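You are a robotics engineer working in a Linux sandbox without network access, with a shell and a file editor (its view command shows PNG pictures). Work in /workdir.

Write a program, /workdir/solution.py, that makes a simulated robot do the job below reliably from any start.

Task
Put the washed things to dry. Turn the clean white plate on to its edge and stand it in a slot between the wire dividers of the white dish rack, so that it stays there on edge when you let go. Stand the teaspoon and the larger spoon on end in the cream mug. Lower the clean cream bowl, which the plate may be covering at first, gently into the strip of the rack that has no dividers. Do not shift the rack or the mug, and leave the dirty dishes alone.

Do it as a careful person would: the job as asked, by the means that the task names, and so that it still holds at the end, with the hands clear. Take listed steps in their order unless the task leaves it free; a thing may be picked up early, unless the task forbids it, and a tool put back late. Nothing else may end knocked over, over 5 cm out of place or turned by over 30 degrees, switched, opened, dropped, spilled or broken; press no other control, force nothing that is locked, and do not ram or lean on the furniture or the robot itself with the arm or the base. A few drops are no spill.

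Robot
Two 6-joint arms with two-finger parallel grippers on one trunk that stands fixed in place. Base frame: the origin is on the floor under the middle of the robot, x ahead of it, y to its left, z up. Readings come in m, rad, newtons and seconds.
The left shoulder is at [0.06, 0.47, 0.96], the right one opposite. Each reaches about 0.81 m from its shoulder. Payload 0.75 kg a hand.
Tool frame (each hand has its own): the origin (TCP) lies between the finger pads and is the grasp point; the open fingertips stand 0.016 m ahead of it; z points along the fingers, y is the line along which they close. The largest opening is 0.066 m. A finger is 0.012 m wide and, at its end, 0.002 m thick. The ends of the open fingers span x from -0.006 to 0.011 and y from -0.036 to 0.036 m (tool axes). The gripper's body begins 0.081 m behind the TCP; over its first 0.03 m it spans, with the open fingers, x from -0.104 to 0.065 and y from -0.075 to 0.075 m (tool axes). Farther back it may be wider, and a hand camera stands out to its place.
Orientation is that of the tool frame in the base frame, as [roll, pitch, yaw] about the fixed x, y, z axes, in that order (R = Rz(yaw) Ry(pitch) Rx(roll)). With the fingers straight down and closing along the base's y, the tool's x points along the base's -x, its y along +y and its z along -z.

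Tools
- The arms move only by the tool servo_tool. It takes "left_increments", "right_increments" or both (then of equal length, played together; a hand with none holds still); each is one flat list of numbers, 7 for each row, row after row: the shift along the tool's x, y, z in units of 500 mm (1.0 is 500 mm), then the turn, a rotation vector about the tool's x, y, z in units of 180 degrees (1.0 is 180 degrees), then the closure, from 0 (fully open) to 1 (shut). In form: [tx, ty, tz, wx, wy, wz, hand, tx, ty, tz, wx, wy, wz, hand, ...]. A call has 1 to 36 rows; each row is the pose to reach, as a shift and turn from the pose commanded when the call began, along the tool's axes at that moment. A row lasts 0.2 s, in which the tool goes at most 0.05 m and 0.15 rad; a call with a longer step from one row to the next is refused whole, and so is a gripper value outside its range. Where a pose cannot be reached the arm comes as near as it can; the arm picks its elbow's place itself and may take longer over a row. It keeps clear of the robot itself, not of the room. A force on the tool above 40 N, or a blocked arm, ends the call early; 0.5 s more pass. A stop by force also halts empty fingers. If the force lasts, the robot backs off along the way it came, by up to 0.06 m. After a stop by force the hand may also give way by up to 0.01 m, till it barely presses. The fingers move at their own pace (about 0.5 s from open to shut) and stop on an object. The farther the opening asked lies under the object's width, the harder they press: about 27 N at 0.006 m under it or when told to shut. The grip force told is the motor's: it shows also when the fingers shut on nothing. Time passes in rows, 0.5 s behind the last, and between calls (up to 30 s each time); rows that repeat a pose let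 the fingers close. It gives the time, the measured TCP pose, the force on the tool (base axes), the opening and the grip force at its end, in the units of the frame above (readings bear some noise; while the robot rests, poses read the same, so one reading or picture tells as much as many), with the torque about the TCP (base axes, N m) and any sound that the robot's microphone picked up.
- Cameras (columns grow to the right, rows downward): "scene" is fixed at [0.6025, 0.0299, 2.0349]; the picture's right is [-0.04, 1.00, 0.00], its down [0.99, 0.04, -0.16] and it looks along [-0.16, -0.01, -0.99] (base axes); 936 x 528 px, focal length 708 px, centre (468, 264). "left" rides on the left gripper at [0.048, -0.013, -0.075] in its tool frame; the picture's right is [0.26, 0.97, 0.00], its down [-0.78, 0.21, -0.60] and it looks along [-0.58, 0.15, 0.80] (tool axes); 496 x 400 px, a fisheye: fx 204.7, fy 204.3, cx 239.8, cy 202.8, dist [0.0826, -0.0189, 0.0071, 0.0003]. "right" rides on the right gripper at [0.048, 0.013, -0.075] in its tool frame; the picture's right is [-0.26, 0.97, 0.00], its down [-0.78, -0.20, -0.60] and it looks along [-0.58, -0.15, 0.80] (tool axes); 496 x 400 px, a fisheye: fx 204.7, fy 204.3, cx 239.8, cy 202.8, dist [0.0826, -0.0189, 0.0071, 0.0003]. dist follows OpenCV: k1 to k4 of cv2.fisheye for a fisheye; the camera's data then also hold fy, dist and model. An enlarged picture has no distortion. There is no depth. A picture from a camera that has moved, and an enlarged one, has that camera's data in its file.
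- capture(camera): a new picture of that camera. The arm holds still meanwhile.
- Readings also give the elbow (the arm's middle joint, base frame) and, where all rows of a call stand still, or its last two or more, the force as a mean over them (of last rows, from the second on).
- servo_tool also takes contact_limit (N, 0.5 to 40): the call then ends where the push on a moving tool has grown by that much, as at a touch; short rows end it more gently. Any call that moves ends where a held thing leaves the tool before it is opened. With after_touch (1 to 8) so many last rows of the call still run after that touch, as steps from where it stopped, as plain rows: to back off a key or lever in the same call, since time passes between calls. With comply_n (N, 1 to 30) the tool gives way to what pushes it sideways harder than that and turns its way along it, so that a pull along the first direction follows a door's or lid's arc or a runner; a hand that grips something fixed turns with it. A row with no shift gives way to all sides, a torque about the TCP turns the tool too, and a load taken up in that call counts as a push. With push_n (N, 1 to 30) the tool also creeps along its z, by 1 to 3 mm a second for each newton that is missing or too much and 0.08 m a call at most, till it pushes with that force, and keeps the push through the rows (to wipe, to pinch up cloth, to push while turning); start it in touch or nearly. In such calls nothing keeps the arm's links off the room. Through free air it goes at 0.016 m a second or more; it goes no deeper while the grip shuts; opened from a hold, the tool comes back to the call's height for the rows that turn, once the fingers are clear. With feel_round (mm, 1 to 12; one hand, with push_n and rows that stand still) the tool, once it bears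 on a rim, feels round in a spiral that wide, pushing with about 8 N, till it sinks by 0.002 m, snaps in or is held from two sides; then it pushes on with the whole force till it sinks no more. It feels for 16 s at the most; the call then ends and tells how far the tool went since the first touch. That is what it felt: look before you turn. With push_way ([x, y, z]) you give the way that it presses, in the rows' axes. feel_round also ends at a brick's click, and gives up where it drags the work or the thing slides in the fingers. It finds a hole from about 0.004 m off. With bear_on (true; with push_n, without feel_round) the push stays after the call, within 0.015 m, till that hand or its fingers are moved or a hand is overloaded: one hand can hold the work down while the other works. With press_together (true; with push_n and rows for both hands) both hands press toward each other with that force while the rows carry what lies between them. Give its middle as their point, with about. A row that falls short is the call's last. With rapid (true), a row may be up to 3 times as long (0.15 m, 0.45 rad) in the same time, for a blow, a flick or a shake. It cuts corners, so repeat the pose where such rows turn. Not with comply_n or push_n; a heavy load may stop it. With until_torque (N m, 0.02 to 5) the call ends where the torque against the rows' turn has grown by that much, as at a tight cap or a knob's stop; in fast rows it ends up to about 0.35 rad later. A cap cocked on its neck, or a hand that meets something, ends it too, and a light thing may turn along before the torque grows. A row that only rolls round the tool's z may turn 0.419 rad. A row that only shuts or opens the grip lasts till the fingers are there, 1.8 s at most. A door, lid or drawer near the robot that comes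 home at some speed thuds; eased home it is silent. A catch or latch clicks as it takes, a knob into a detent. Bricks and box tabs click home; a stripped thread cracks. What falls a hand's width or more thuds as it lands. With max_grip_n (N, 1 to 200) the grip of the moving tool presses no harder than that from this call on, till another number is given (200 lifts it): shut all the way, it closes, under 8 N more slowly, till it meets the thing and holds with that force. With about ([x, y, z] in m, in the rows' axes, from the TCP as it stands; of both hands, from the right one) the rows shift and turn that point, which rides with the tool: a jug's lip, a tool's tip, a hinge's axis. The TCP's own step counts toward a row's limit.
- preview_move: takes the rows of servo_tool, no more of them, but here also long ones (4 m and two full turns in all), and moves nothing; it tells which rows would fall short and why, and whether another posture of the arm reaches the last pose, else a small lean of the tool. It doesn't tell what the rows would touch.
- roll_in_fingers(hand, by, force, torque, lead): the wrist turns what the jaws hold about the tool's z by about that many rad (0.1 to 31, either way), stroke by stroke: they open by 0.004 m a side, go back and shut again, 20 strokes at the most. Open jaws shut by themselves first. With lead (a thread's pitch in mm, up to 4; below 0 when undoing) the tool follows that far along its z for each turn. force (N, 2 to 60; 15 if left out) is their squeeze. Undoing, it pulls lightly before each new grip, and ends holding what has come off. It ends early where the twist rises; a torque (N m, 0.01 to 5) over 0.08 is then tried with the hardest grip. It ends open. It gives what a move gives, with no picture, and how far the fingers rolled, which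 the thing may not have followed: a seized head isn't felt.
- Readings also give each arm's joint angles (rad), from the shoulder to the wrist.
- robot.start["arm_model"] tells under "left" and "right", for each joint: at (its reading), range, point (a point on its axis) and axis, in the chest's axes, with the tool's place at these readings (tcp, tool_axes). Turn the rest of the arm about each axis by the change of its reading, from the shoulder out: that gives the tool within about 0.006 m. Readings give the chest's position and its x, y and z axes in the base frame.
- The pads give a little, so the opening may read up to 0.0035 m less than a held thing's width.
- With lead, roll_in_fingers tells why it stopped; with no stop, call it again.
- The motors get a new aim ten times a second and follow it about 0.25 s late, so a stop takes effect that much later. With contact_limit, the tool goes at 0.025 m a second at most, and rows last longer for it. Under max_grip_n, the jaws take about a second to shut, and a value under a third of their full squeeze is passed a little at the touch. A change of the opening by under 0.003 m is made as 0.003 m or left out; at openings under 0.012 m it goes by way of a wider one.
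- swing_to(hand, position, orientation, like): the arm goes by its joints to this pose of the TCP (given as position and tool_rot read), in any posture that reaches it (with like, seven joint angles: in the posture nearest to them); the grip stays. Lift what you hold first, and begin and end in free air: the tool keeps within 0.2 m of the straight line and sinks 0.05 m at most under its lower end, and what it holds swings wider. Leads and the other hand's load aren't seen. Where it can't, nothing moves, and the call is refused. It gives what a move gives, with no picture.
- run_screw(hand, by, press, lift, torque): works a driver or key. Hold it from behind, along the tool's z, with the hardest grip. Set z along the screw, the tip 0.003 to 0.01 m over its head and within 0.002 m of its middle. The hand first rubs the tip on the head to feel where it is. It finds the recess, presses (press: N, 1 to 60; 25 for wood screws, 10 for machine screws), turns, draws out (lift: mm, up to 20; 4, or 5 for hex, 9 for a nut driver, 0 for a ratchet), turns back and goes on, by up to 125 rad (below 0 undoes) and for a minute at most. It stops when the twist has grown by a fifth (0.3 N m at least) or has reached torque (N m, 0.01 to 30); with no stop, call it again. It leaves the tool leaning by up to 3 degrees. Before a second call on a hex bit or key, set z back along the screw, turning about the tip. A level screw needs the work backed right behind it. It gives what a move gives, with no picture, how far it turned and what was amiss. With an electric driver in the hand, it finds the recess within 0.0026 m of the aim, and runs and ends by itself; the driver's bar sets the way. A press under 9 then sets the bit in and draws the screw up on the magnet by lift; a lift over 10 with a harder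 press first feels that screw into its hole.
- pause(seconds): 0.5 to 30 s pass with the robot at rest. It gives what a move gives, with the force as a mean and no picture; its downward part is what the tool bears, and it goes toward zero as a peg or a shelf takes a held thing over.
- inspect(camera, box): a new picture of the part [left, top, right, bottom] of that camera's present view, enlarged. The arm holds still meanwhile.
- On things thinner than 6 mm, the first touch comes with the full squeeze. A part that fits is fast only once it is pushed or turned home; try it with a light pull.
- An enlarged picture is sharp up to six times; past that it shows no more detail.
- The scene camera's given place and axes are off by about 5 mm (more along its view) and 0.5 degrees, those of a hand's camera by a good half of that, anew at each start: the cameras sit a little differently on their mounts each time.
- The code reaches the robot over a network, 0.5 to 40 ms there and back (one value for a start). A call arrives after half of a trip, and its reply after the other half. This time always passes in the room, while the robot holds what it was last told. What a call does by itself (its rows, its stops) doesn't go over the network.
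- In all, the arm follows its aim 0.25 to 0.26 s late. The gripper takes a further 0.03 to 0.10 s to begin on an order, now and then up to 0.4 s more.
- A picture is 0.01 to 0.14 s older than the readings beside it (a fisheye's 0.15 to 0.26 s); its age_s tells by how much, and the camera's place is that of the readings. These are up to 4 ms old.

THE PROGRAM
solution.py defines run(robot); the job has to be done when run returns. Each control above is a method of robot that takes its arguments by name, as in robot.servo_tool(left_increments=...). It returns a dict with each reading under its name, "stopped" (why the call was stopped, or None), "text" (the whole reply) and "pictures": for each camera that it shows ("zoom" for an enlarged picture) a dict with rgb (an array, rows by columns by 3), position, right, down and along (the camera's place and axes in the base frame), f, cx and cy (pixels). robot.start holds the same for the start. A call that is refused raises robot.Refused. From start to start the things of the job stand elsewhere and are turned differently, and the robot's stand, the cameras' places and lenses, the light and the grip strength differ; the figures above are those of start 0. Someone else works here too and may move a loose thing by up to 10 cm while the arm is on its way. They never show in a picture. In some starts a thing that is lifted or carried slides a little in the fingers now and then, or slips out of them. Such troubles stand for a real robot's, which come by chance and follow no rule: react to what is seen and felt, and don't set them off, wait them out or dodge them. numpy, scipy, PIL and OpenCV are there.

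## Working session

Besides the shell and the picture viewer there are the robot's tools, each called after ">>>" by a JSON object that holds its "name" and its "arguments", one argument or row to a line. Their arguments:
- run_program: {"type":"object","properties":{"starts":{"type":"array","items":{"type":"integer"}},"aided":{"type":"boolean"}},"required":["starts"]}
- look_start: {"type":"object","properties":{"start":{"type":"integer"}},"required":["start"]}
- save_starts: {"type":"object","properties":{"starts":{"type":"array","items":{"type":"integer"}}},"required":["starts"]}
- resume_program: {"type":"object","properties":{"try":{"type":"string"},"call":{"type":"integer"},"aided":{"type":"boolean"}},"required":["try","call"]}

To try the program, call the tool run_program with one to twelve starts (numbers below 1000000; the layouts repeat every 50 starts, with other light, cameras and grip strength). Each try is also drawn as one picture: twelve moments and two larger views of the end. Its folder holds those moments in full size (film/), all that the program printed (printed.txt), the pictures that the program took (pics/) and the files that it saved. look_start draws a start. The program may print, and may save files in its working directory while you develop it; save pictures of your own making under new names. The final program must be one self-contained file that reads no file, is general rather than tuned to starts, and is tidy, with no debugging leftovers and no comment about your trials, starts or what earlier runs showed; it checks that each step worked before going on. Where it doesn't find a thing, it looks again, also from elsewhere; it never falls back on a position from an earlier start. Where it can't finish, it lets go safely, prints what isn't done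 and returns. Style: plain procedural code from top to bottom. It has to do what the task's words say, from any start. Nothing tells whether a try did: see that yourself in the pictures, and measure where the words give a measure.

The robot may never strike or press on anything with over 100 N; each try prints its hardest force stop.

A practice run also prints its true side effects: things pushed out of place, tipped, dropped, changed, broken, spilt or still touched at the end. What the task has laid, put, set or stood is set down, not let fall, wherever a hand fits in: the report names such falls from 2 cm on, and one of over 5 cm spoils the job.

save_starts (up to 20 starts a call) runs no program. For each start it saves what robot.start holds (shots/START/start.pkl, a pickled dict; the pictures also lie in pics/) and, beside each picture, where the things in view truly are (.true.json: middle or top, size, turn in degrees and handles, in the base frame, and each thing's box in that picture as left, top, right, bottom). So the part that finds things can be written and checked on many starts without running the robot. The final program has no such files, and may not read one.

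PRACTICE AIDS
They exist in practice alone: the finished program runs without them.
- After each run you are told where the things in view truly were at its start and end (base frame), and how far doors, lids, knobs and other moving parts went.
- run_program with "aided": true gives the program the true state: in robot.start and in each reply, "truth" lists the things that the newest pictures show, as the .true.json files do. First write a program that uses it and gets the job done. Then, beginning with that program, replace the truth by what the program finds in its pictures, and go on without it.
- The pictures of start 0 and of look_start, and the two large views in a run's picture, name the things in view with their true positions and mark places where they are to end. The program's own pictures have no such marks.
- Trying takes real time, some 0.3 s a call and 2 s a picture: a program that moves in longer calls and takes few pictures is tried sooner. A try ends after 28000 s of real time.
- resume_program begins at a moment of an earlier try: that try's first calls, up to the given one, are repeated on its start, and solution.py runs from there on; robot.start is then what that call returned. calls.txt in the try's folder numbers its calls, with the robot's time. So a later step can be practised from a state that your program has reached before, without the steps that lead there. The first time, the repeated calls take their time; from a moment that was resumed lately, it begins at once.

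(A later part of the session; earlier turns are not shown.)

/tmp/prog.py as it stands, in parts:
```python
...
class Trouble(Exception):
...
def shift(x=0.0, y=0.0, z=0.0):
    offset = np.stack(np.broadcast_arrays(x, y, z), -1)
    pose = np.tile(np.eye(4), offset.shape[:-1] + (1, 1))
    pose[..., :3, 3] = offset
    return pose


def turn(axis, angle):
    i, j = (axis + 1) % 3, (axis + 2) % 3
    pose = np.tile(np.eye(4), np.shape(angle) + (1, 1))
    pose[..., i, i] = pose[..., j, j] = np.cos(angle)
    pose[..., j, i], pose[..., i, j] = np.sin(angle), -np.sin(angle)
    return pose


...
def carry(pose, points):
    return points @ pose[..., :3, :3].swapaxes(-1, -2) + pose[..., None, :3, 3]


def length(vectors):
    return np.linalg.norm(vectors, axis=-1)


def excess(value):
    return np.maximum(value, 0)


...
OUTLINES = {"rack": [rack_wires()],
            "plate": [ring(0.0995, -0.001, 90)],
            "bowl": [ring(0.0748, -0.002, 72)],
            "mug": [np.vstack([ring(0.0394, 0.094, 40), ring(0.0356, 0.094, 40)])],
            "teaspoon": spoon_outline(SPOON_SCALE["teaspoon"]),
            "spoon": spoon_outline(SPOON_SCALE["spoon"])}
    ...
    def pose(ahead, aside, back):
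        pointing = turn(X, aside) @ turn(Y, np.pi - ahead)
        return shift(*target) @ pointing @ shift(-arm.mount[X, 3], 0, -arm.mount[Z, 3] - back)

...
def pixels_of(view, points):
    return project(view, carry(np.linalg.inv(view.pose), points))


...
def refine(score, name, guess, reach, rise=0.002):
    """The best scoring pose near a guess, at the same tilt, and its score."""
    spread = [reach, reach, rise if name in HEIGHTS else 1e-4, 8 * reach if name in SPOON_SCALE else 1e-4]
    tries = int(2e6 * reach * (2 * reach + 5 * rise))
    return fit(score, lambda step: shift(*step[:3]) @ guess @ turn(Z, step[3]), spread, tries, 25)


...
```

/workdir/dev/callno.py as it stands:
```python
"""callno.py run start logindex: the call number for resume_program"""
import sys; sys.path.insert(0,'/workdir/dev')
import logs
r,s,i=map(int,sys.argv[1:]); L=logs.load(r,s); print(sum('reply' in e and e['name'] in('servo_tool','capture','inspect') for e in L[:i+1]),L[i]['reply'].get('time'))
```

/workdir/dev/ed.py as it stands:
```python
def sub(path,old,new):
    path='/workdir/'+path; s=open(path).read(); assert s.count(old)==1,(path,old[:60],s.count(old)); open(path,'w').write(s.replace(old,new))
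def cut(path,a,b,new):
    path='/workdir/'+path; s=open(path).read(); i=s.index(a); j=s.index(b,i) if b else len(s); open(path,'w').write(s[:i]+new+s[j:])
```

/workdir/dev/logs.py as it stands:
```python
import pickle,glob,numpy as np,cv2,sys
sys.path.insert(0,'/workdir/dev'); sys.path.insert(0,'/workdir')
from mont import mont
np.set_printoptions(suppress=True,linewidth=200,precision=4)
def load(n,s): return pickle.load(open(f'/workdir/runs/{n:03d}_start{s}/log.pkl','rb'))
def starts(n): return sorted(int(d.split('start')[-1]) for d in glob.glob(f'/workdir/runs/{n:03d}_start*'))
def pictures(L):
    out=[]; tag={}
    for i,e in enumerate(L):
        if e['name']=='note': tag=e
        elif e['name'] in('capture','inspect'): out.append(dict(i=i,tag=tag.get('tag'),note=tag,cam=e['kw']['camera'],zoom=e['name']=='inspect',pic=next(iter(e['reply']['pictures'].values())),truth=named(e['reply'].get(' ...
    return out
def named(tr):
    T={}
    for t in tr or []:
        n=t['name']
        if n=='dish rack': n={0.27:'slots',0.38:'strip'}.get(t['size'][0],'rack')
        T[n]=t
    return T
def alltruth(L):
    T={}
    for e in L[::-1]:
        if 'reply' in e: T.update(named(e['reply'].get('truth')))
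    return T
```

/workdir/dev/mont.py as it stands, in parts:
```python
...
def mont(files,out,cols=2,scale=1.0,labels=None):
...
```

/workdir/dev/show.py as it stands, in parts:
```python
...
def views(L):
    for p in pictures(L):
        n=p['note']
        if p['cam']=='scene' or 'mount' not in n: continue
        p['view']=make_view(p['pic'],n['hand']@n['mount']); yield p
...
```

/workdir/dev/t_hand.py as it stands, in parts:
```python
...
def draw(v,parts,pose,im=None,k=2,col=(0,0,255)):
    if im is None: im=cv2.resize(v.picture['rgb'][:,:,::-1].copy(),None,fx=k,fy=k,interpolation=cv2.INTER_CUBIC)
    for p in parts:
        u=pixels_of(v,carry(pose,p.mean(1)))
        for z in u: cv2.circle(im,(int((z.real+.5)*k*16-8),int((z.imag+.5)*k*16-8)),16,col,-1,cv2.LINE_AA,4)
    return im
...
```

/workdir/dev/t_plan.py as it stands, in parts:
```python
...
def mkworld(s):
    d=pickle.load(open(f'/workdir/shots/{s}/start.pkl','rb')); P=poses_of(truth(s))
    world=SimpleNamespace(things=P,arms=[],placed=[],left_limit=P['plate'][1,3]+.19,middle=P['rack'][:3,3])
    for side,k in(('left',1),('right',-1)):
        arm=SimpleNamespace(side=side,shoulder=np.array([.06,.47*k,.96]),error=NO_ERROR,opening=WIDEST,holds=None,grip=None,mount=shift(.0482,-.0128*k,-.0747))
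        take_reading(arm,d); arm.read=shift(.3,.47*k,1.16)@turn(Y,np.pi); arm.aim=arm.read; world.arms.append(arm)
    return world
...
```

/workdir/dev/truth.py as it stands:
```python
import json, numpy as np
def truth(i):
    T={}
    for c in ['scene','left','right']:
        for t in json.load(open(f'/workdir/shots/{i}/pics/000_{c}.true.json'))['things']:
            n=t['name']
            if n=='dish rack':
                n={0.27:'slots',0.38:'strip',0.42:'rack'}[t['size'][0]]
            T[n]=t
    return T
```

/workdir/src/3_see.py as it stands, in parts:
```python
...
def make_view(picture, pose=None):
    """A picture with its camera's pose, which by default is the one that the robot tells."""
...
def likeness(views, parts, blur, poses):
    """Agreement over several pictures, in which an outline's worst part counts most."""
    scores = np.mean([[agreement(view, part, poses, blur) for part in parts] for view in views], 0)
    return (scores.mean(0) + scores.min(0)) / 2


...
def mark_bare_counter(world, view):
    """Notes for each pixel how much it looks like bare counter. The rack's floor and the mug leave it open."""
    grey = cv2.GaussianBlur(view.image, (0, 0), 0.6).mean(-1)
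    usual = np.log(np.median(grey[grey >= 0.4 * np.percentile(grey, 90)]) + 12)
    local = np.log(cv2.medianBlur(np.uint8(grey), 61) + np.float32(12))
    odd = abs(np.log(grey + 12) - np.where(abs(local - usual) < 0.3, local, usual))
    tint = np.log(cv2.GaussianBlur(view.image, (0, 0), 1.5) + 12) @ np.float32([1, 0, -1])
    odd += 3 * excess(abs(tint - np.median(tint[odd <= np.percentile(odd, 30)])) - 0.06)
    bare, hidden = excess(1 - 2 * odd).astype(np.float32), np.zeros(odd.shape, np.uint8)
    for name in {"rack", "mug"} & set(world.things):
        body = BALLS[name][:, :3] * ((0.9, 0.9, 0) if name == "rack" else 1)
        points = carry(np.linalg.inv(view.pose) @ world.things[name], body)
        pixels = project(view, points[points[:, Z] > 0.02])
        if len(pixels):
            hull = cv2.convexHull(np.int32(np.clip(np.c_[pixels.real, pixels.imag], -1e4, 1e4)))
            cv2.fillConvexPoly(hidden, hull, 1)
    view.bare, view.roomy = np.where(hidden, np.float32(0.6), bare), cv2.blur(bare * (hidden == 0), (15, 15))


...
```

```bash
cd /workdir && export OMP_NUM_THREADS=1 && cat > dev/perch.py <<'E'
"""perch.py run:start ...: believed against true bowl on its first way down"""
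import sys; sys.path.insert(0,'/workdir/dev')
from t_grip import *
for arg in sys.argv[1:]:
    r,s=map(int,arg.split(':')); L=load(r,s); T={}; print(arg); last=None; began=False
    for i,e in enumerate(L):
        T.update(named(e.get('reply',{}).get('truth')))
        if 'things' in e: rack=e['things']['rack']
        if 'held' in e and e['held'][0]=='bowl' and 'put' in e['held'][3] and 'creep' in e['held'][3]:
            if not began:
                yaw=np.radians(T['strip']['yaw']+90); F=shift(*T['strip']['top'][:2],T['strip']['top'][2]-.024)@turn(Z,yaw)@shift(.083); began=True
                H=np.linalg.inv(rack)@e['held'][1]; print(' tool y',H[:3,1].round(2),'z',H[:3,2].round(2))
            B=np.linalg.inv(rack)@e['held'][1]@e['held'][2]; c=(B@shift(z=-.034))[:3,3]*1e3; t=carry(np.linalg.inv(F),np.array([T['cereal bowl']['centre']]))[0]*1e3
            if t[2]<102 and (last is None or abs(c-last).max()>2.5): last=c; print('  %d bel %4.0f %4.0f %3.0f tilt a%4.0f b%3.0f | true %4.0f %4.0f %3.0f t%2d | F %s w%.1f'%(i,*c,*np.degrees(B[:2,2]),*t,T['cereal bowl'].get('tilt',0),np.round(e['reply']['left_wrist_force']).astype(int),e['reply']['left_gripper_width']*1e3))
        elif began: break
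E
python3 dev/perch.py 46:153 50:166 46:163
```

```text
46:153
 tool y [-0.1  -0.98  0.19] z [ 0.5  -0.22 -0.84]
  824 bel  -67  -22 106 tilt a -12 b -0 | true  -66  -20 102 t12 | F [1 0 3] w10.9
  825 bel  -67  -23 102 tilt a -12 b -0 | true  -65  -20  98 t13 | F [ 1 -2  4] w10.9
  826 bel  -70  -23  97 tilt a -11 b  0 | true  -68  -20  93 t12 | F [ 2 -3  2] w10.9
  827 bel  -76  -23  94 tilt a -10 b -0 | true  -74  -21  90 t10 | F [-3  9 -3] w10.9
  828 bel  -76  -23  90 tilt a  -8 b -0 | true  -75  -20  86 t 9 | F [-4  9 -4] w10.9
  829 bel  -77  -22  86 tilt a  -6 b  0 | true  -76  -19  82 t 7 | F [-5 11 -3] w10.9
  831 bel  -80  -24  80 tilt a  -3 b -0 | true  -74  -21  77 t10 | F [-9 17 -7] w10.5
  832 bel  -80  -24  77 tilt a  -2 b  0 | true  -73  -22  75 t12 | F [-8 12 -4] w10.5
  833 bel  -81  -24  73 tilt a  -0 b  0 | true  -72  -22  72 t15 | F [-11  15  -6] w10.5
  836 bel  -80  -26  67 tilt a  -0 b  1 | true  -69  -25  68 t20 | F [ 1 -2  5] w10.5
  838 bel  -79  -27  64 tilt a  -1 b  1 | true  -68  -25  68 t21 | F [ 0 -1  8] w10.2
  841 bel  -77  -26  60 tilt a  -1 b  1 | true  -68  -25  69 t23 | F [ 0 -1 12] w10.5
  842 bel  -75  -24  54 tilt a  -0 b  0 | true  -68  -21  69 t26 | F [-5 10  5] w10.9
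50:166
 tool y [-0.09 -0.91  0.4 ] z [ 0.39 -0.4  -0.83]
  528 bel  -70  -24 100 tilt a -11 b  0 | true  -63  -22 100 t14 | F [ 0 -2  3] w10.4
  529 bel  -71  -23  97 tilt a -10 b  0 | true  -65  -21  96 t13 | F [ 0 -3  4] w10.4
  530 bel  -73  -23  93 tilt a  -9 b  0 | true  -67  -21  93 t12 | F [ 1 -1  2] w10.4
  531 bel  -77  -22  87 tilt a  -8 b -1 | true  -71  -20  86 t11 | F [-5  9 -4] w10.4
  532 bel  -79  -22  81 tilt a  -5 b -0 | true  -72  -20  80 t 8 | F [-9 18 -8] w10.4
  533 bel  -80  -24  84 tilt a  -2 b  1 | true  -73  -23  83 t 5 | F [-10  18  -5] w10.4
  534 bel  -80  -25  80 tilt a  -2 b  0 | true  -72  -24  81 t 8 | F [-3  3  2] w10.4
  535 bel  -81  -25  77 tilt a  -1 b  0 | true  -72  -24  79 t 9 | F [ 0 -5  6] w10.4
  536 bel  -82  -25  74 tilt a   1 b  1 | true  -71  -24  77 t12 | F [-2  1  2] w10.2
  537 bel  -82  -24  70 tilt a   1 b  0 | true  -70  -24  74 t14 | F [ 1 -4  7] w10.0
  538 bel  -82  -24  66 tilt a   1 b  0 | true  -69  -24  72 t16 | F [-1 -5  6] w10.0
  540 bel  -82  -25  61 tilt a   1 b  0 | true  -66  -24  68 t20 | F [ 0 -3  6] w10.0
  542 bel  -80  -25  58 tilt a   0 b  1 | true  -66  -25  68 t22 | F [ 2 -7 11] w10.0
  543 bel  -79  -25  55 tilt a   0 b  1 | true  -65  -24  69 t23 | F [ 2 -6 12] w10.0
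  545 bel  -78  -23  51 tilt a   1 b  0 | true  -65  -22  69 t26 | F [-8 12  4] w10.4
46:163
 tool y [-0.1  -0.97  0.21] z [ 0.47 -0.23 -0.85]
  529 bel  -71  -23  99 tilt a -11 b -0 | true  -70  -25 100 t11 | F [-8 14 -6] w10.9
  531 bel  -74  -24  94 tilt a  -9 b  0 | true  -72  -26  95 t 9 | F [-5  7 -2] w10.9
  532 bel  -76  -23  90 tilt a  -8 b -0 | true  -74  -25  91 t 8 | F [-2  2 -1] w10.9
  533 bel  -77  -21  84 tilt a  -6 b -0 | true  -76  -23  85 t 6 | F [-9 16 -7] w10.9
  534 bel  -79  -23  79 tilt a  -4 b -0 | true  -77  -25  80 t 4 | F [-11  18  -8] w10.9
  535 bel  -80  -24  75 tilt a  -1 b  0 | true  -78  -26  76 t 1 | F [-11  17  -8] w10.9
  537 bel  -80  -25  72 tilt a   0 b  1 | true  -78  -27  73 t 1 | F [ 0 -1  4] w10.9
  538 bel  -79  -25  69 tilt a   0 b  1 | true  -78  -27  70 t 1 | F [-1  0  3] w10.9
  539 bel  -79  -25  65 tilt a   0 b  1 | true  -78  -27  66 t 1 | F [ 2 -2  4] w10.9
  540 bel  -79  -25  60 tilt a   0 b  1 | true  -77  -27  61 t 1 | F [-1  2  1] w10.9
  542 bel  -78  -26  58 tilt a  -0 b  1 | true  -76  -28  59 t 1 | F [ 1 -3  7] w10.9
```

```bash
cd /workdir && export OMP_NUM_THREADS=1 && cat dev/show.py | head -40; cat dev/mk_surveys.py; cat dev/t_rec6.py; cat dev/outs.py
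```

```text
"""show.py run start i1,i2,.. | tag [-raw]: the logged pictures with believed outlines (held thing: as believed next)"""
import sys; sys.path.insert(0,'/workdir/dev')
from t_hand import *
def views(L):
    for p in pictures(L):
        n=p['note']
        if p['cam']=='scene' or 'mount' not in n: continue
        p['view']=make_view(p['pic'],n['hand']@n['mount']); yield p
if __name__=='__main__':
    ims=[];lab=[]; W=640
    for s in sys.argv[2].split(','):
      L=load(int(sys.argv[1]),int(s)); sel=sys.argv[3].split(',')
      for p in views(L):
        if not any((t==str(p['i'])) if t.isdigit() else t in p['tag'] for t in sel): continue
        n=p['note']; v=p['view']; k=W/max(v.image.shape[:2]); im=cv2.resize(v.picture['rgb'][:,:,::-1].copy(),None,fx=k,fy=k,interpolation=cv2.INTER_CUBIC); th=dict(n['things'])
        nx=next((e for e in L[p['i']:] if e['name']=='note' and 'things' in e and not e['tag'].startswith(p['tag'][:8])),n); th=dict(nx['things']) if '-next' in sys.argv else th
        h=[e for e in L[:p['i']] if e['name']=='servo_tool' and 'held' in e][-1:]; g=next((e for e in L[p['i']:] if 'held' in e),None)
        if h and g and 'line_up' in p['tag']:
            o=[e['hand'] for e in L[L.index(h[0]) if 0 else max(i for i,e in enumerate(L[:p['i']]) if e is h[0]):p['i']] if e['name']=='note' and e.get('holds')]
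            th[g['held'][0]]=(o[-1] if o else h[0]['held'][1])@(g if '-next' in sys.argv else h[0])['held'][2]
        if '-raw' not in sys.argv:
          for nm,pose in th.items():
            if nm!='rack' or '-rack' in sys.argv: draw(v,OUTLINES[nm],pose,im,k)
        ims.append(im); lab.append('%s #%d %s %s'%(s,p['i'],p['cam'][0],p['tag'].split('<')[0]))
    ims=ims[:9]; mont(ims,'/workdir/view/a.png',min(3,len(ims)) if len(ims)!=4 else 2,1 if len(ims)<5 else .75,lab)
"""collects the logged right-hand surveys into /tmp/surveys/"""
import sys,os; sys.path.insert(0,'/workdir/dev')
from t_rec5 import *
os.makedirs('/tmp/surveys',exist_ok=True); n=0
for r in eval(sys.argv[1]):
  for s in starts(r):
    try: L=load(r,s); fix=first_fix(L)
    except Exception: continue
    G=[]; last=-99
    for p in views(L):
        if p['cam']=='right' and p['zoom'] and p['tag'].startswith('find'):
            if p['i']-last>9 or len(G[-1])==7: G.append([])
            G[-1].append(p); last=p['i']
    seen={}
    for g in G:
        T={}
        for e in L[:g[-1]['i']+1]: T.update(named(e.get('reply',{}).get('truth')))
        P={k:np.linalg.inv(fix)@v for k,v in poses_of(T).items()}; key=str([(np.round(T[n]["centre"],2),round(T[n]["yaw"]/10)) for n in SPOON_SCALE if n in T])+str(len(g))
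        seen[key]=seen.get(key,0)+1
        if seen[key]>(3 if len(g)==7 else 1) or 'mug' not in P or g[-1]['note']['holds']: continue
        nx=next((e['things'] for e in L[g[-1]['i']+1:] if 'things' in e),{})
        th=dict(g[-1]['note']['things']); th['mug']=nx.get('mug',P['mug'])
        pickle.dump(dict(V=[(p['view'].picture,p['view'].pose) for p in g],th=th,T={n:P[n] for n in SPOON_SCALE if n in T and .89<T[n]['centre'][2]<.92}),open('/tmp/surveys/%d_%d_%d.pkl'%(r,s,g[0]['i']),'wb')); n+=1
print(n)
"""t_rec6.py out.pkl [pattern]: true and best false value of each cached survey with the current src"""
import sys,glob; sys.path.insert(0,'/workdir/dev')
from t_plan import *
def one(f):
    d=pickle.load(open(f,'rb')); w=mkworld(30); th=w.things=d['th']; T=d['T']; w.middle=np.r_[th['rack'][:2,3],.9]; w.left_limit=.6; w.not_seen_at={n:[] for n in SEEN}
    V=[make_view(*v) for v in d['V']]; unsure={'spoon','teaspoon','plate'}; out={}; mid=w.middle+[0,-.4,0]
    for n in SPOON_SCALE: th.pop(n,None)
    for n in('spoon','teaspoon'):
        def val(P): return np.sort([refine(partial(S.spoon_likeness,v,n),n,P,.008)[1] for v in V])[-2:].mean()
        P=S.recognise(w,V,n,mid,unsure,.15); ok=n in T and P is not None and length(difference(P,T[n])[:2])<.025 and abs(difference(P,T[n])[5])<.3
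        tv=None if n not in T else val(P) if ok else val(refine(partial(S.spoon_likeness,V[0],n),n,T[n],.012)[0])
        F=P
        if n in T:
            w.things[n]=P if ok else T[n]; unsure.remove(n)
            if ok:
                keep=S.doubt; S.doubt=lambda w,name,pose:1.*(length(pose[:2,3]-P[:2,3])<.04); F=S.recognise(w,V,n,mid,unsure,.15); S.doubt=keep
        out[n]=(ok,tv,val(F) if F is not None else 0,None if F is None else (F[:2,3]-w.middle[:2]).round(2))
    return f.split('/')[-1][:-4],len(V),out
def report(R):
    for n in('spoon','teaspoon'):
        p=sorted((o[n][1],k,o[n][0]) for k,_,o in R if o[n][1] is not None); print(n,len(p),'true median %.2f'%p[len(p)//2][0],' '.join('%s=%.2f%s'%(k,v,'' if ok else '!') for v,k,ok in p[:9]),'| missed',[k for v,k,ok in p[9:] if not ok])
        p=sorted(((o[n][2],k,nv,o[n][3]) for k,nv,o in R),key=lambda x:-x[0]); print('   false median %.2f'%p[len(p)//2][0],' '.join('%s/%d=%.2f%s'%(k,nv,v,xy) for v,k,nv,xy in p[:9]))
if __name__=='__main__':
    from multiprocessing import Pool
    t=time.time(); R=Pool(2).map(one,sorted(glob.glob('/tmp/surveys/'+(sys.argv[2] if len(sys.argv)>2 else '*'))),1); pickle.dump(R,open(sys.argv[1],'wb')); report(R); print('%.0fs'%(time.time()-t))
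"""outs.py runs: every slip-out"""
import sys; sys.path.insert(0,'/workdir/dev')
from logs import *
NM={'plate':'side plate','bowl':'cereal bowl'}
for r in map(int,sys.argv[1:]):
  for s in starts(r):
    try: L=load(r,s)
    except Exception: continue
    t0=None; held=None; n=0; out=[]; tot={}
    for i,e in enumerate(L):
        if e['name']!='servo_tool': continue
        R=e['reply']
        if 'held' in e and (held is None or held[0]!=e['held'][0] or last<i-60): t0=R['time']; z0=e['held'][1][2,3]; held=e['held']; n+=1
        if 'held' in e: last=i; h=e['held']
        if R['stopped'] and 'left the tool' in R['stopped']:
            side='right' if 'right' in R['stopped'] else 'left'; nm=held[0] if held else '?'
            t=next((named(x['reply'].get('truth')).get(NM.get(nm,nm)) for x in L[i:i+30] if 'reply' in x and named(x['reply'].get('truth')).get(NM.get(nm,nm))),{})
            out.append('%d %s t+%.0f up %.0f at %s -> %s t%s'%(i,nm,R['time']-t0,(R[side+'_position'][2]-z0)*1000,np.round(R[side+'_position'],2),t.get('centre'),t.get('tilt'))); held=None
    print(r,s,n,' | '.join(out)) if out else print(r,s,end='; ')
```

```bash
cd /workdir && export OMP_NUM_THREADS=1 && python3 dev/outs.py 22 23 24 25 28 30 31 32 33 34 36 38 39 41 44 45 46 50 | sed 's/\([0-9]* [0-9]*; \)*//' | grep spoon | cut -c1-230; python3 dev/show.py 50 172 find -raw >/dev/null; python3 - <<'E'
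import sys; sys.path.insert(0,'/workdir/dev')
from show import *
L=load(50,172); P=[p for p in views(L) if p['zoom'] and p['cam']=='right' and p['tag'].startswith('find') and 375<p['i']<415]
ims=[]
for p in P[:6]:
    v=p['view']; k=480/max(v.image.shape[:2]); im=cv2.resize(v.picture['rgb'][:,:,::-1].copy(),None,fx=k,fy=k,interpolation=cv2.INTER_AREA)
    q=pixels_of(v,np.array([[.582,-.257,.909]]))[0]*k; cv2.circle(im,(int(q.real),int(q.imag)),75,(0,0,255),1); ims.append(im)
mont(ims,'/workdir/view/a.png',3,1)
E
```

```text
24 15 7 173 teaspoon t+2 up 6 at [ 0.34 -0.27  0.93] -> [0.359, -0.257, 0.907] t13 | 281 teaspoon t+10 up 137 at [ 0.43 -0.32  1.06] -> [0.355, -0.307, 0.908] t176
24 19 5 307 spoon t+4 up 23 at [ 0.34 -0.34  0.94] -> [0.311, -0.345, 0.909] t4
25 15 4 523 spoon t+6 up 83 at [ 0.35 -0.34  1.  ] -> [0.317, -0.343, 0.909] t17
28 29 5 191 teaspoon t+8 up 87 at [ 0.5  -0.32  1.  ] -> [0.513, -0.324, 0.907] t5 | 277 teaspoon t+13 up 187 at [ 0.56 -0.4   1.11] -> [0.648, -0.389, 0.909] t18
32 75 5 422 spoon t+6 up 81 at [ 0.33 -0.34  1.  ] -> [0.317, -0.349, 0.909] t4
33 61 6 102 plate t+6 up 63 at [0.35 0.3  1.07] -> [0.462, 0.323, 0.973] t2 | 451 spoon t+5 up 40 at [ 0.35 -0.4   0.95] -> [0.307, -0.395, 0.909] t0
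33 68 4 207 teaspoon t+26 up 195 at [ 0.49 -0.42  1.11] -> [0.44, -0.428, 0.907] t1
34 68 5 327 spoon t+7 up 83 at [ 0.36 -0.4   1.  ] -> [0.32, -0.396, 0.909] t14
34 102 5 386 spoon t+6 up 80 at [ 0.38 -0.37  1.  ] -> [0.378, -0.392, 0.909] t17 | 631 bowl t+22 up 251 at [0.36 0.13 1.21] -> [0.421, 0.275, 0.948] t44
34 103 6 384 teaspoon t+78 up 82 at [ 0.4  -0.48  1.  ] -> [0.412, -0.489, 0.907] t13 | 442 teaspoon t+6 up 80 at [ 0.38 -0.49  1.  ] -> [0.396, -0.489, 0.907] t18
36 109 5 200 teaspoon t+8 up 85 at [ 0.57 -0.28  1.  ] -> [0.599, -0.259, 0.907] t0 | 259 teaspoon t+11 up 191 at [ 0.6  -0.27  1.11] -> [0.665, -0.209, 0.914] t172
38 122 5 428 spoon t+4 up 24 at [ 0.36 -0.34  0.94] -> [0.347, -0.343, 0.909] t14
39 134 7 321 spoon t+6 up 84 at [ 0.33 -0.34  1.  ] -> [0.362, -0.346, 0.909] t0 | 385 spoon t+10 up 142 at [ 0.42 -0.35  1.06] -> [0.44, -0.388, 0.909] t14 | 528 spoon t+79 up 83 at [ 0.41 -0.53  1.01] -> [0.41, -0.512, 0.909] t1
44 142 6 500 spoon t+4 up 30 at [ 0.34 -0.35  0.95] -> [0.311, -0.347, 0.909] t0
45 173 5 318 spoon t+7 up 87 at [ 0.38 -0.29  1.  ] -> [0.367, -0.294, 0.909] t17
46 151 5 286 teaspoon t+89 up 28 at [ 0.4  -0.5   0.95] -> [0.404, -0.516, 0.907] t0
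46 153 5 453 teaspoon t+282 up 21 at [ 0.39 -0.47  0.94] -> [0.426, -0.48, 0.907] t0
46 155 6 198 teaspoon t+7 up 82 at [ 0.44 -0.39  1.  ] -> [0.421, -0.389, 0.907] t18 | 352 teaspoon t+10 up 138 at [ 0.46 -0.33  1.06] -> [0.467, -0.338, 0.907] t0
50 172 5 357 teaspoon t+35 up 217 at [ 0.48 -0.38  1.14] -> [0.584, -0.273, 0.911] t19
50 176 5 372 spoon t+6 up 81 at [ 0.4  -0.44  1.  ] -> [0.372, -0.416, 0.909] t17
```

View /workdir/view/a.png

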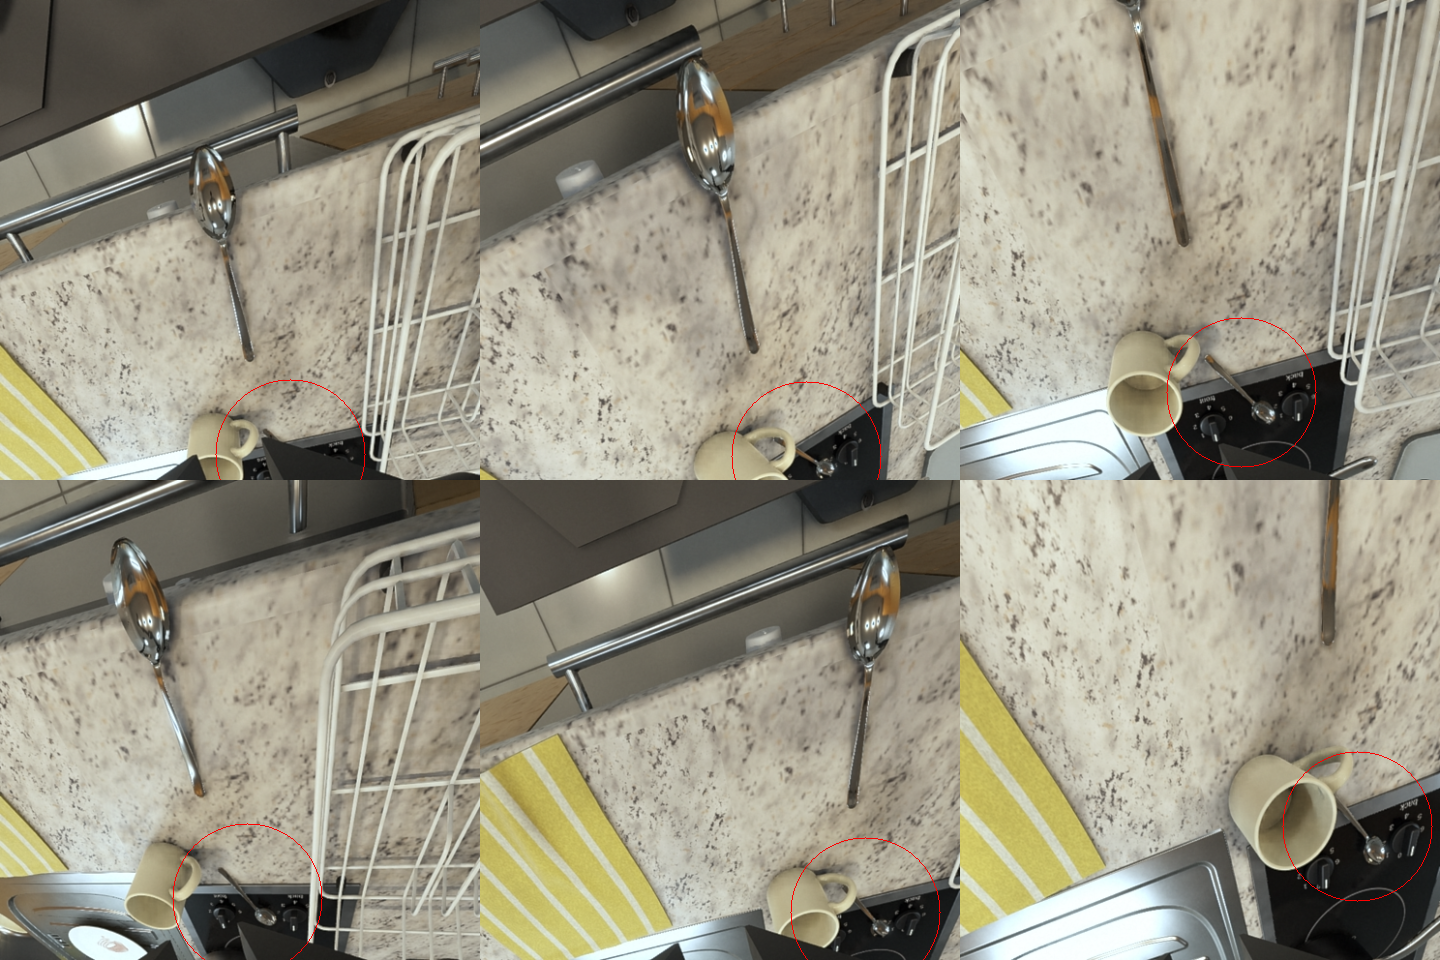

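```bash
cd /workdir && export OMP_NUM_THREADS=1 && python3 - <<'E'
import sys; sys.path.insert(0,'/workdir/dev')
from show import *
L=load(50,172); T={}
for i,e in enumerate(L[:292]):
    T.update(named(e.get('reply',{}).get('truth')))
    if e['name']=='servo_tool' and (i>=259 or 232<i<240):
        R=e['reply']; print(i,np.round(R['right_position'],3),np.round(R['right_wrist_force']).astype(int),'w%.0f'%(R['right_gripper_width']*1e3),len(e['kw'].get('right_increments',[]))//7,T['teaspoon']['centre'],T['teaspoon']['yaw'],(R['stopped'] or '')[:20], R['text'][:150] if 'out of reach' in R['text'] else '')
P=[p for p in views(L) if p['cam']=='right' and 256<p['i']<266]; ims=[]
for p in P:
    v=p['view']; k=600/max(v.image.shape[:2]); im=cv2.resize(v.picture['rgb'][:,:,::-1].copy(),None,fx=k,fy=k,interpolation=cv2.INTER_CUBIC)
    nx=next(e for e in L[p['i']+1:] if 'things' in e); ims.append(draw(v,OUTLINES['teaspoon'],nx['things']['teaspoon'],im,k))
mont(ims,'/workdir/view/a.png',2,1)
E
```

```text
233 [ 0.408 -0.384  0.921] [ 1 -2  3] w21 3 [0.408, -0.398, 0.907] 63.0  time: 280.2
left_position: [0.3174, 0.4705, 1.2365]
left_tool_rot: [3.131, 0.295, -3.13]
left_wrist_force: [0.8, 0.3, -0.1]
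left_mean force: [0.51, -0
234 [ 0.408 -0.384  0.921] [ 2 -2  2] w21 3 [0.408, -0.398, 0.907] 63.0  
235 [ 0.362 -0.374  0.95 ] [  2  -1 -10] w22 6 [0.396, -0.394, 0.907] 63.0  
236 [ 0.362 -0.373  0.95 ] [  2  -1 -10] w22 0 [0.396, -0.394, 0.907] 63.0  
237 [ 0.343 -0.314  1.095] [ 0 -2 -8] w22 18 [0.396, -0.394, 0.907] 63.0  
238 [ 0.266 -0.294  1.209] [ 2 -1 -9] w22 16 [0.396, -0.394, 0.907] 63.0  
259 [ 0.367 -0.43   0.988] [14  2  3] w22 3 [0.396, -0.394, 0.907] 63.0  
260 [ 0.383 -0.425  0.954] [ 2 -2  6] w22 3 [0.343, -0.383, 0.907] 64.0  
263 [ 0.383 -0.424  0.95 ] [ 2 -1  7] w22 1 [0.335, -0.382, 0.907] 62.0  
264 [ 0.381 -0.424  0.948] [ 1 -1  8] w22 1 [0.335, -0.382, 0.907] 62.0  
265 [ 0.381 -0.425  0.946] [ 0 -2  5] w22 1 [0.335, -0.382, 0.907] 62.0  
266 [ 0.38  -0.424  0.945] [ 2 -1  7] w22 1 [0.335, -0.382, 0.907] 62.0  
267 [ 0.381 -0.424  0.942] [1 0 6] w22 1 [0.335, -0.382, 0.907] 62.0  
268 [ 0.38  -0.424  0.939] [2 0 7] w22 1 [0.335, -0.382, 0.907] 62.0  
269 [ 0.378 -0.424  0.937] [2 0 7] w22 1 [0.335, -0.382, 0.907] 62.0  
270 [ 0.378 -0.424  0.935] [3 0 6] w22 1 [0.335, -0.382, 0.907] 62.0  
271 [ 0.378 -0.424  0.933] [0 0 5] w22 1 [0.335, -0.382, 0.907] 62.0  
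272 [ 0.378 -0.423  0.931] [1 0 6] w22 1 [0.335, -0.382, 0.907] 62.0  
273 [ 0.376 -0.423  0.929] [ 3 -1  7] w22 1 [0.335, -0.382, 0.907] 62.0  
274 [ 0.377 -0.423  0.927] [2 2 7] w22 1 [0.335, -0.382, 0.907] 62.0  
275 [ 0.376 -0.423  0.925] [2 1 7] w22 1 [0.335, -0.382, 0.907] 62.0  
276 [ 0.376 -0.423  0.922] [-4  1  2] w22 1 [0.335, -0.382, 0.907] 62.0  
277 [ 0.377 -0.423  0.921] [2 1 7] w22 1 [0.335, -0.382, 0.907] 62.0  
278 [ 0.378 -0.424  0.92 ] [ 3 -1  6] w22 1 [0.335, -0.382, 0.907] 62.0  
279 [ 0.377 -0.423  0.917] [ 3 -1 10] w22 1 [0.335, -0.382, 0.907] 62.0  
280 [ 0.377 -0.423  0.917] [ 2 -1 13] w22 1 [0.335, -0.382, 0.907] 62.0  
281 [ 0.377 -0.423  0.917] [ 6 -2 19] w23 1 [0.335, -0.382, 0.907] 62.0  
282 [ 0.375 -0.423  0.918] [-10   0  -3] w22 1 [0.335, -0.382, 0.907] 62.0 stopped in row 1 (ri 
283 [ 0.375 -0.423  0.918] [-10   1  -2] w22 3 [0.335, -0.382, 0.907] 62.0  
284 [ 0.367 -0.43   0.978] [  1   2 -10] w22 6 [0.335, -0.382, 0.907] 62.0  
285 [ 0.367 -0.43   0.979] [  0   1 -10] w22 0 [0.335, -0.382, 0.907] 62.0  
286 [ 0.346 -0.333  1.125] [ 0  0 -9] w22 18 [0.335, -0.382, 0.907] 62.0  
287 [ 0.279 -0.297  1.227] [ 4  1 -6] w22 14 [0.335, -0.382, 0.907] 62.0  
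```

View /workdir/view/a.png

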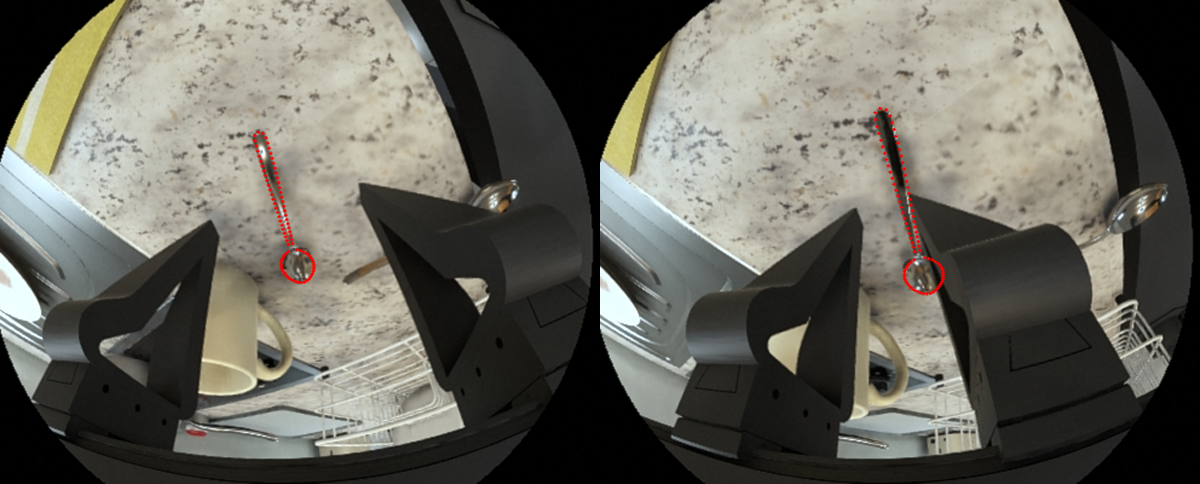

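```bash
cd /workdir && export OMP_NUM_THREADS=1; ls /tmp/surveys 2>/dev/null | wc -l; python3 dev/mk_surveys.py "[50]"; ls /tmp/surveys | grep -E "^(50_172|36_109|28_29|29_29)" | tr '\n' ' '; ls /tmp/surveys | wc -l; sed -n 1,30p dev/t_plan.py | cut -c1-200; sed -n 1,14p dev/t_rec5.py | cut -c1-220
```

```text
119
23
36_109_150.pkl 36_109_209.pkl 36_109_267.pkl 36_109_307.pkl 36_109_347.pkl 50_172_145.pkl 50_172_242.pkl 50_172_291.pkl 50_172_379.pkl 50_172_435.pkl 50_172_490.pkl 142
import sys,time; sys.path.insert(0,'/workdir/dev')
from t_hand import *
from truth import truth
def poses_of(T):
    P={}
    if 'strip' in T: P['rack']=shift(*T['strip']['top'][:2],.9)@turn(Z,(T['strip']['yaw']+90)*DEG)@shift(.083)
    if 'side plate' in T: P['plate']=shift(*T['side plate']['centre'][:2],.982)
    if 'cereal bowl' in T: P['bowl']=shift(*T['cereal bowl']['centre'][:2],.968)
    elif 'plate' in P: P['bowl']=shift(z=-.014)@P['plate']
    if 'mug' in T: P['mug']=shift(*T['mug']['centre'][:2],.9)@turn(Z,T['mug']['yaw']*DEG)@shift(-.019)
    elif 'drying mug' in T: P['mug']=shift(*T['drying mug']['top'][:2],.9)@turn(Z,T['drying mug']['yaw']*DEG)
    for n in SPOON_SCALE:
        if n in T: P[n]=shift(*T[n]['centre'][:2],.9)@turn(Z,T[n]['yaw']*DEG)
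    return P
def mkworld(s):
    d=pickle.load(open(f'/workdir/shots/{s}/start.pkl','rb')); P=poses_of(truth(s))
    world=SimpleNamespace(things=P,arms=[],placed=[],left_limit=P['plate'][1,3]+.19,middle=P['rack'][:3,3])
    for side,k in(('left',1),('right',-1)):
        arm=SimpleNamespace(side=side,shoulder=np.array([.06,.47*k,.96]),error=NO_ERROR,opening=WIDEST,holds=None,grip=None,mount=shift(.0482,-.0128*k,-.0747))
        take_reading(arm,d); arm.read=shift(.3,.47*k,1.16)@turn(Y,np.pi); arm.aim=arm.read; world.arms.append(arm)
    return world
def gaps(world,arm,name,tools,skip):
    b=hand_balls(OPENING[name])
    if 'v' in sys.argv:
        for n,p in world.things.items():
            if n in skip: continue
            g=distance_to(n,*np.moveaxis(carry(np.linalg.inv(p)@tools,b[:,:3]),-1,0))-b[:,3]
            if g.min()<.012: i,j=np.unravel_index(g.argmin(),g.shape); print('    ',n,'%.0f'%(g.min()*1000),'pose',i,'ball',b[j])
    return ((clearance(world,arm,carry(tools,b[:,:3]),skip)-b[:,3]).min()*1000)
if __name__=='__main__':
"""t_rec5.py "[runs]" : replays recognise for the spoons on the logged surveys; prints true and best false value"""
import sys; sys.path.insert(0,'/workdir/dev')
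from t_plan import *
from t_grip import first_fix
from show import views
def groups(r,s):
    L=load(r,s); fix=first_fix(L); G=[]; last=-99; out=[]
    for p in views(L):
        if p['cam']=='right' and p['zoom'] and p['tag'].startswith('find'):
            if p['i']-last>9 or len(G[-1])==7: G.append([])
            G[-1].append(p); last=p['i']
    seen=set()
    for g in G:
        T={}
```

```bash
cd /workdir && export OMP_NUM_THREADS=1 && cat > dev/v_hob.py <<'E'
"""v_hob.py survey: views round the true teaspoon, with the bare mask, and scores at the true pose"""
import sys; sys.path.insert(0,'/workdir/dev')
from t_plan import *
ims=[]
for f in sys.argv[1:]:
    d=pickle.load(open('/tmp/surveys/%s.pkl'%f,'rb')); w=mkworld(30); w.things=d['th']; V=[make_view(*v) for v in d['V']]; P=d['T']['teaspoon']; o=[]; row=[]
    for v in V:
        S.mark_bare_counter(w,v); Q,s=refine(partial(S.spoon_likeness,v,'teaspoon'),'teaspoon',P,.014); o.append('%.2f(e%.2f)'%(s,likeness([v],OUTLINES['teaspoon'],1.,Q)[0]))
        q=pixels_of(v,P[None,:3,3])[0]; r=int(.11*v.picture['f']/length(P[:3,3]-v.pose[:3,3])); M=np.float32([[100/r,0,100-q.real*100/r],[0,100/r,100-q.imag*100/r]])
        row.append([cv2.warpAffine(x,M,(200,200),flags=cv2.INTER_AREA) for x in(v.picture['rgb'][:,:,::-1].copy(),cv2.cvtColor(np.uint8(v.bare*255),cv2.COLOR_GRAY2BGR))])
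    print(f,' '.join(o)); ims+=[np.hstack([x[0] for x in row]),np.hstack([x[1] for x in row])]
cv2.imwrite('/workdir/view/a.png',np.vstack(ims))
E
python3 - <<'E'
import sys; sys.path.insert(0,'dev')
from ed import sub
sub('src/3_see.py','''    odd = abs(np.log(grey + 12) - np.where(abs(local - usual) < 0.3, local, usual))
    tint = np.log(cv2.GaussianBlur(view.image, (0, 0), 1.5) + 12) @ np.float32([1, 0, -1])
    odd += 3 * excess(abs(tint - np.median(tint[odd <= np.percentile(odd, 30)])) - 0.06)
''','''    odd = abs(np.log(grey + 12) - np.where(abs(local - usual) < 0.3, local, usual))
    tint = np.log(cv2.GaussianBlur(view.image, (0, 0), 1.5) + 12) @ np.float32([1, 0, -1])
    odd += 3 * excess(abs(tint - np.median(tint[odd <= np.percentile(odd, 30)])) - 0.06)
    odd = np.where(local < usual - 1, np.minimum(odd, excess(np.log(grey + 12) - local - 0.1)), odd)
''')
E
python3 dev/v_hob.py 50_172_379 36_109_267
```

```text
50_172_379 0.07(e0.10) 0.35(e0.36) 0.40(e0.48) 0.38(e0.54) 0.33(e0.31) 0.42(e0.48) 0.40(e0.51)
36_109_267 0.23(e0.39) 0.23(e0.38) 0.27(e0.44) 0.17(e0.22) 0.25(e0.43) 0.18(e0.22) 0.13(e0.20)
```

View /workdir/view/a.png

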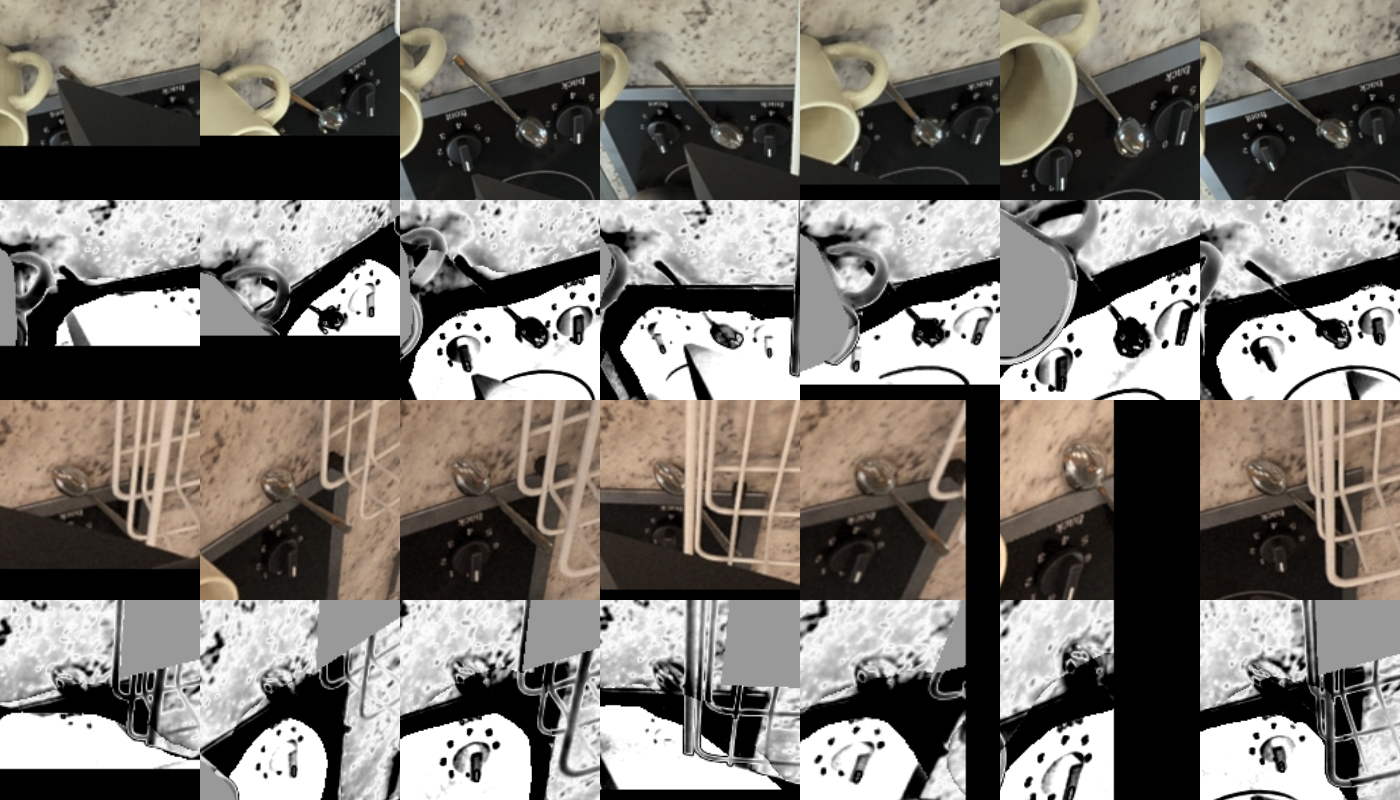

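```bash
cd /workdir && export OMP_NUM_THREADS=1 && (python3 dev/t_rec6.py /tmp/rec_dark.pkl > /tmp/rec_dark.txt 2>&1; cp src/3_see.py /tmp/3_see_dark.py; cp src_old9/3_see.py src/3_see.py; python3 dev/t_rec6.py /tmp/rec_base.pkl > /tmp/rec_base.txt 2>&1; cat /tmp/rec_dark.txt /tmp/rec_base.txt)
```

```text
Still running in the background as job /tmp/bash_jobs.1000/698e20263170 (pid 19223).
```

```bash
cd /workdir; ls /tmp/bash_jobs.1000/698e20263170; cat /tmp/rec_dark.txt /tmp/rec_base.txt 2>/dev/null; pgrep -af t_rec6 | head -3; diff -rq src src_old9
```

```text
pid
rc
stderr
stdout
waiter
spoon 135 true median 0.51 41_95_651=0.27! 37_106_88=0.38 39_134_393=0.38 36_106_425=0.39 36_106_466=0.40 36_106_384=0.41 36_106_333=0.42 37_106_20=0.42 36_117_145=0.46 | missed []
   false median 0.31 34_104_192/3=0.39[-0.05 -0.47] 36_117_272/3=0.38[ 0.02 -0.45] 36_113_151/3=0.38[-0.02 -0.44] 41_45_427/7=0.38[ 0.12 -0.2 ] 50_177_216/3=0.37[-0.02 -0.33] 36_109_347/7=0.37[ 0.29 -0.1 ] 34_105_178/3=0.37[-0.03 -0.38] 38_118_152/3=0.35[-0.01 -0.31] 34_102_154/3=0.35[-0.07 -0.43]
teaspoon 98 true median 0.54 36_109_267=0.25! 36_109_347=0.26! 36_109_307=0.27! 33_68_229=0.37 50_172_379=0.41 50_172_435=0.41 50_172_490=0.43 34_103_149=0.43 33_161_145=0.43 | missed []
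   false median 0.27 36_109_150/3=0.37[ 0.11 -0.25] 32_59_399/3=0.35[ 0.21 -0.14] 32_59_147/3=0.35[ 0.11 -0.25] 32_59_251/3=0.34[ 0.21 -0.14] 41_45_802/7=0.34[ 0.22 -0.13] 37_106_88/7=0.34[ 0.3  -0.16] 50_172_490/7=0.33[ 0.14 -0.64] 37_106_20/7=0.33[-0.11 -0.21] 39_139_144/3=0.32[-0.18 -0.42]
515s
spoon 135 true median 0.51 41_95_651=0.27! 37_106_88=0.38 39_134_393=0.38 36_106_425=0.39 36_106_466=0.40 36_106_384=0.41 36_106_333=0.42 37_106_20=0.42 34_101_156=0.46 | missed []
   false median 0.31 34_104_192/3=0.40[-0.05 -0.47] 36_117_272/3=0.38[ 0.02 -0.45] 36_113_151/3=0.38[-0.02 -0.44] 50_177_216/3=0.37[-0.02 -0.33] 34_105_178/3=0.37[-0.02 -0.38] 36_107_142/3=0.36[-0.02 -0.32] 36_114_150/3=0.35[-0.03 -0.35] 38_118_152/3=0.35[-0.01 -0.31] 34_102_154/3=0.35[-0.07 -0.43]
teaspoon 98 true median 0.54 50_172_435=0.23! 50_172_379=0.23! 36_109_347=0.24! 36_109_307=0.25! 36_109_267=0.25! 50_172_490=0.26! 33_68_229=0.37 34_103_149=0.43 33_161_145=0.43 | missed []
   false median 0.26 36_109_150/3=0.36[ 0.11 -0.25] 32_59_399/3=0.35[ 0.21 -0.14] 33_68_510/3=0.35[-0.05 -0.33] 32_59_251/3=0.34[ 0.21 -0.14] 32_59_147/3=0.33[ 0.11 -0.25] 32_80_296/7=0.33[-0.18 -0.42] 50_172_490/7=0.33[ 0.14 -0.64] 36_106_466/7=0.32[-0.17 -0.48] 39_139_144/3=0.32[-0.18 -0.42]
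519s
Files src/4_find.py and src_old9/4_find.py differ
Files src/5_job.py and src_old9/5_job.py differ
```

```bash
cd /workdir && export OMP_NUM_THREADS=1 && python3 - <<'E'
import sys; sys.path.insert(0,'dev')
from ed import sub
sub('src/3_see.py','''    view.bare, view.roomy = np.where(hidden, np.float32(0.6), bare), cv2.blur(bare * (hidden == 0), (15, 15))
''','''    hob = (local < usual - 1) * np.clip(1.2 - 2 * (np.log(grey + 12) - local), 0, 1)  # A spoon may fall on it.
    view.bare = np.float32(np.where(hidden, 0.6, np.maximum(bare, hob)))
    view.roomy = cv2.blur(bare * (hidden == 0), (15, 15))
''')
E
python3 dev/v_hob.py 50_172_379; python3 dev/callno.py 50 172 359; python3 - <<'E'
import sys; sys.path.insert(0,'/workdir/dev')
import logs
L=logs.load(50,172)
for i in range(356,364): print(i,L[i]['name'],L[i].get('tag','')[:30],L[i].get('reply',{}).get('right_position'))
print([e['things']['teaspoon'][:3,3] for e in L[360:366] if 'things' in e][:1])
E
```

```text
50_172_379 0.07(e0.10) 0.35(e0.36) 0.40(e0.48) 0.38(e0.54) 0.33(e0.31) 0.42(e0.48) 0.40(e0.51)
311 445.9
356 inspect  None
357 servo_tool  [0.476, -0.3768, 1.1387]
358 servo_tool  [0.476, -0.3768, 1.1387]
359 servo_tool  [0.4759, -0.3767, 1.1386]
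360 servo_tool  [0.4758, -0.3766, 1.1386]
361 servo_tool  [0.4995, -0.4634, 1.1588]
362 servo_tool  [0.5019, -0.5195, 1.164]
363 note is_in_mug<is_in_place<move_to_ None
[array([ 0.4906, -0.3667,  0.9734])]
```

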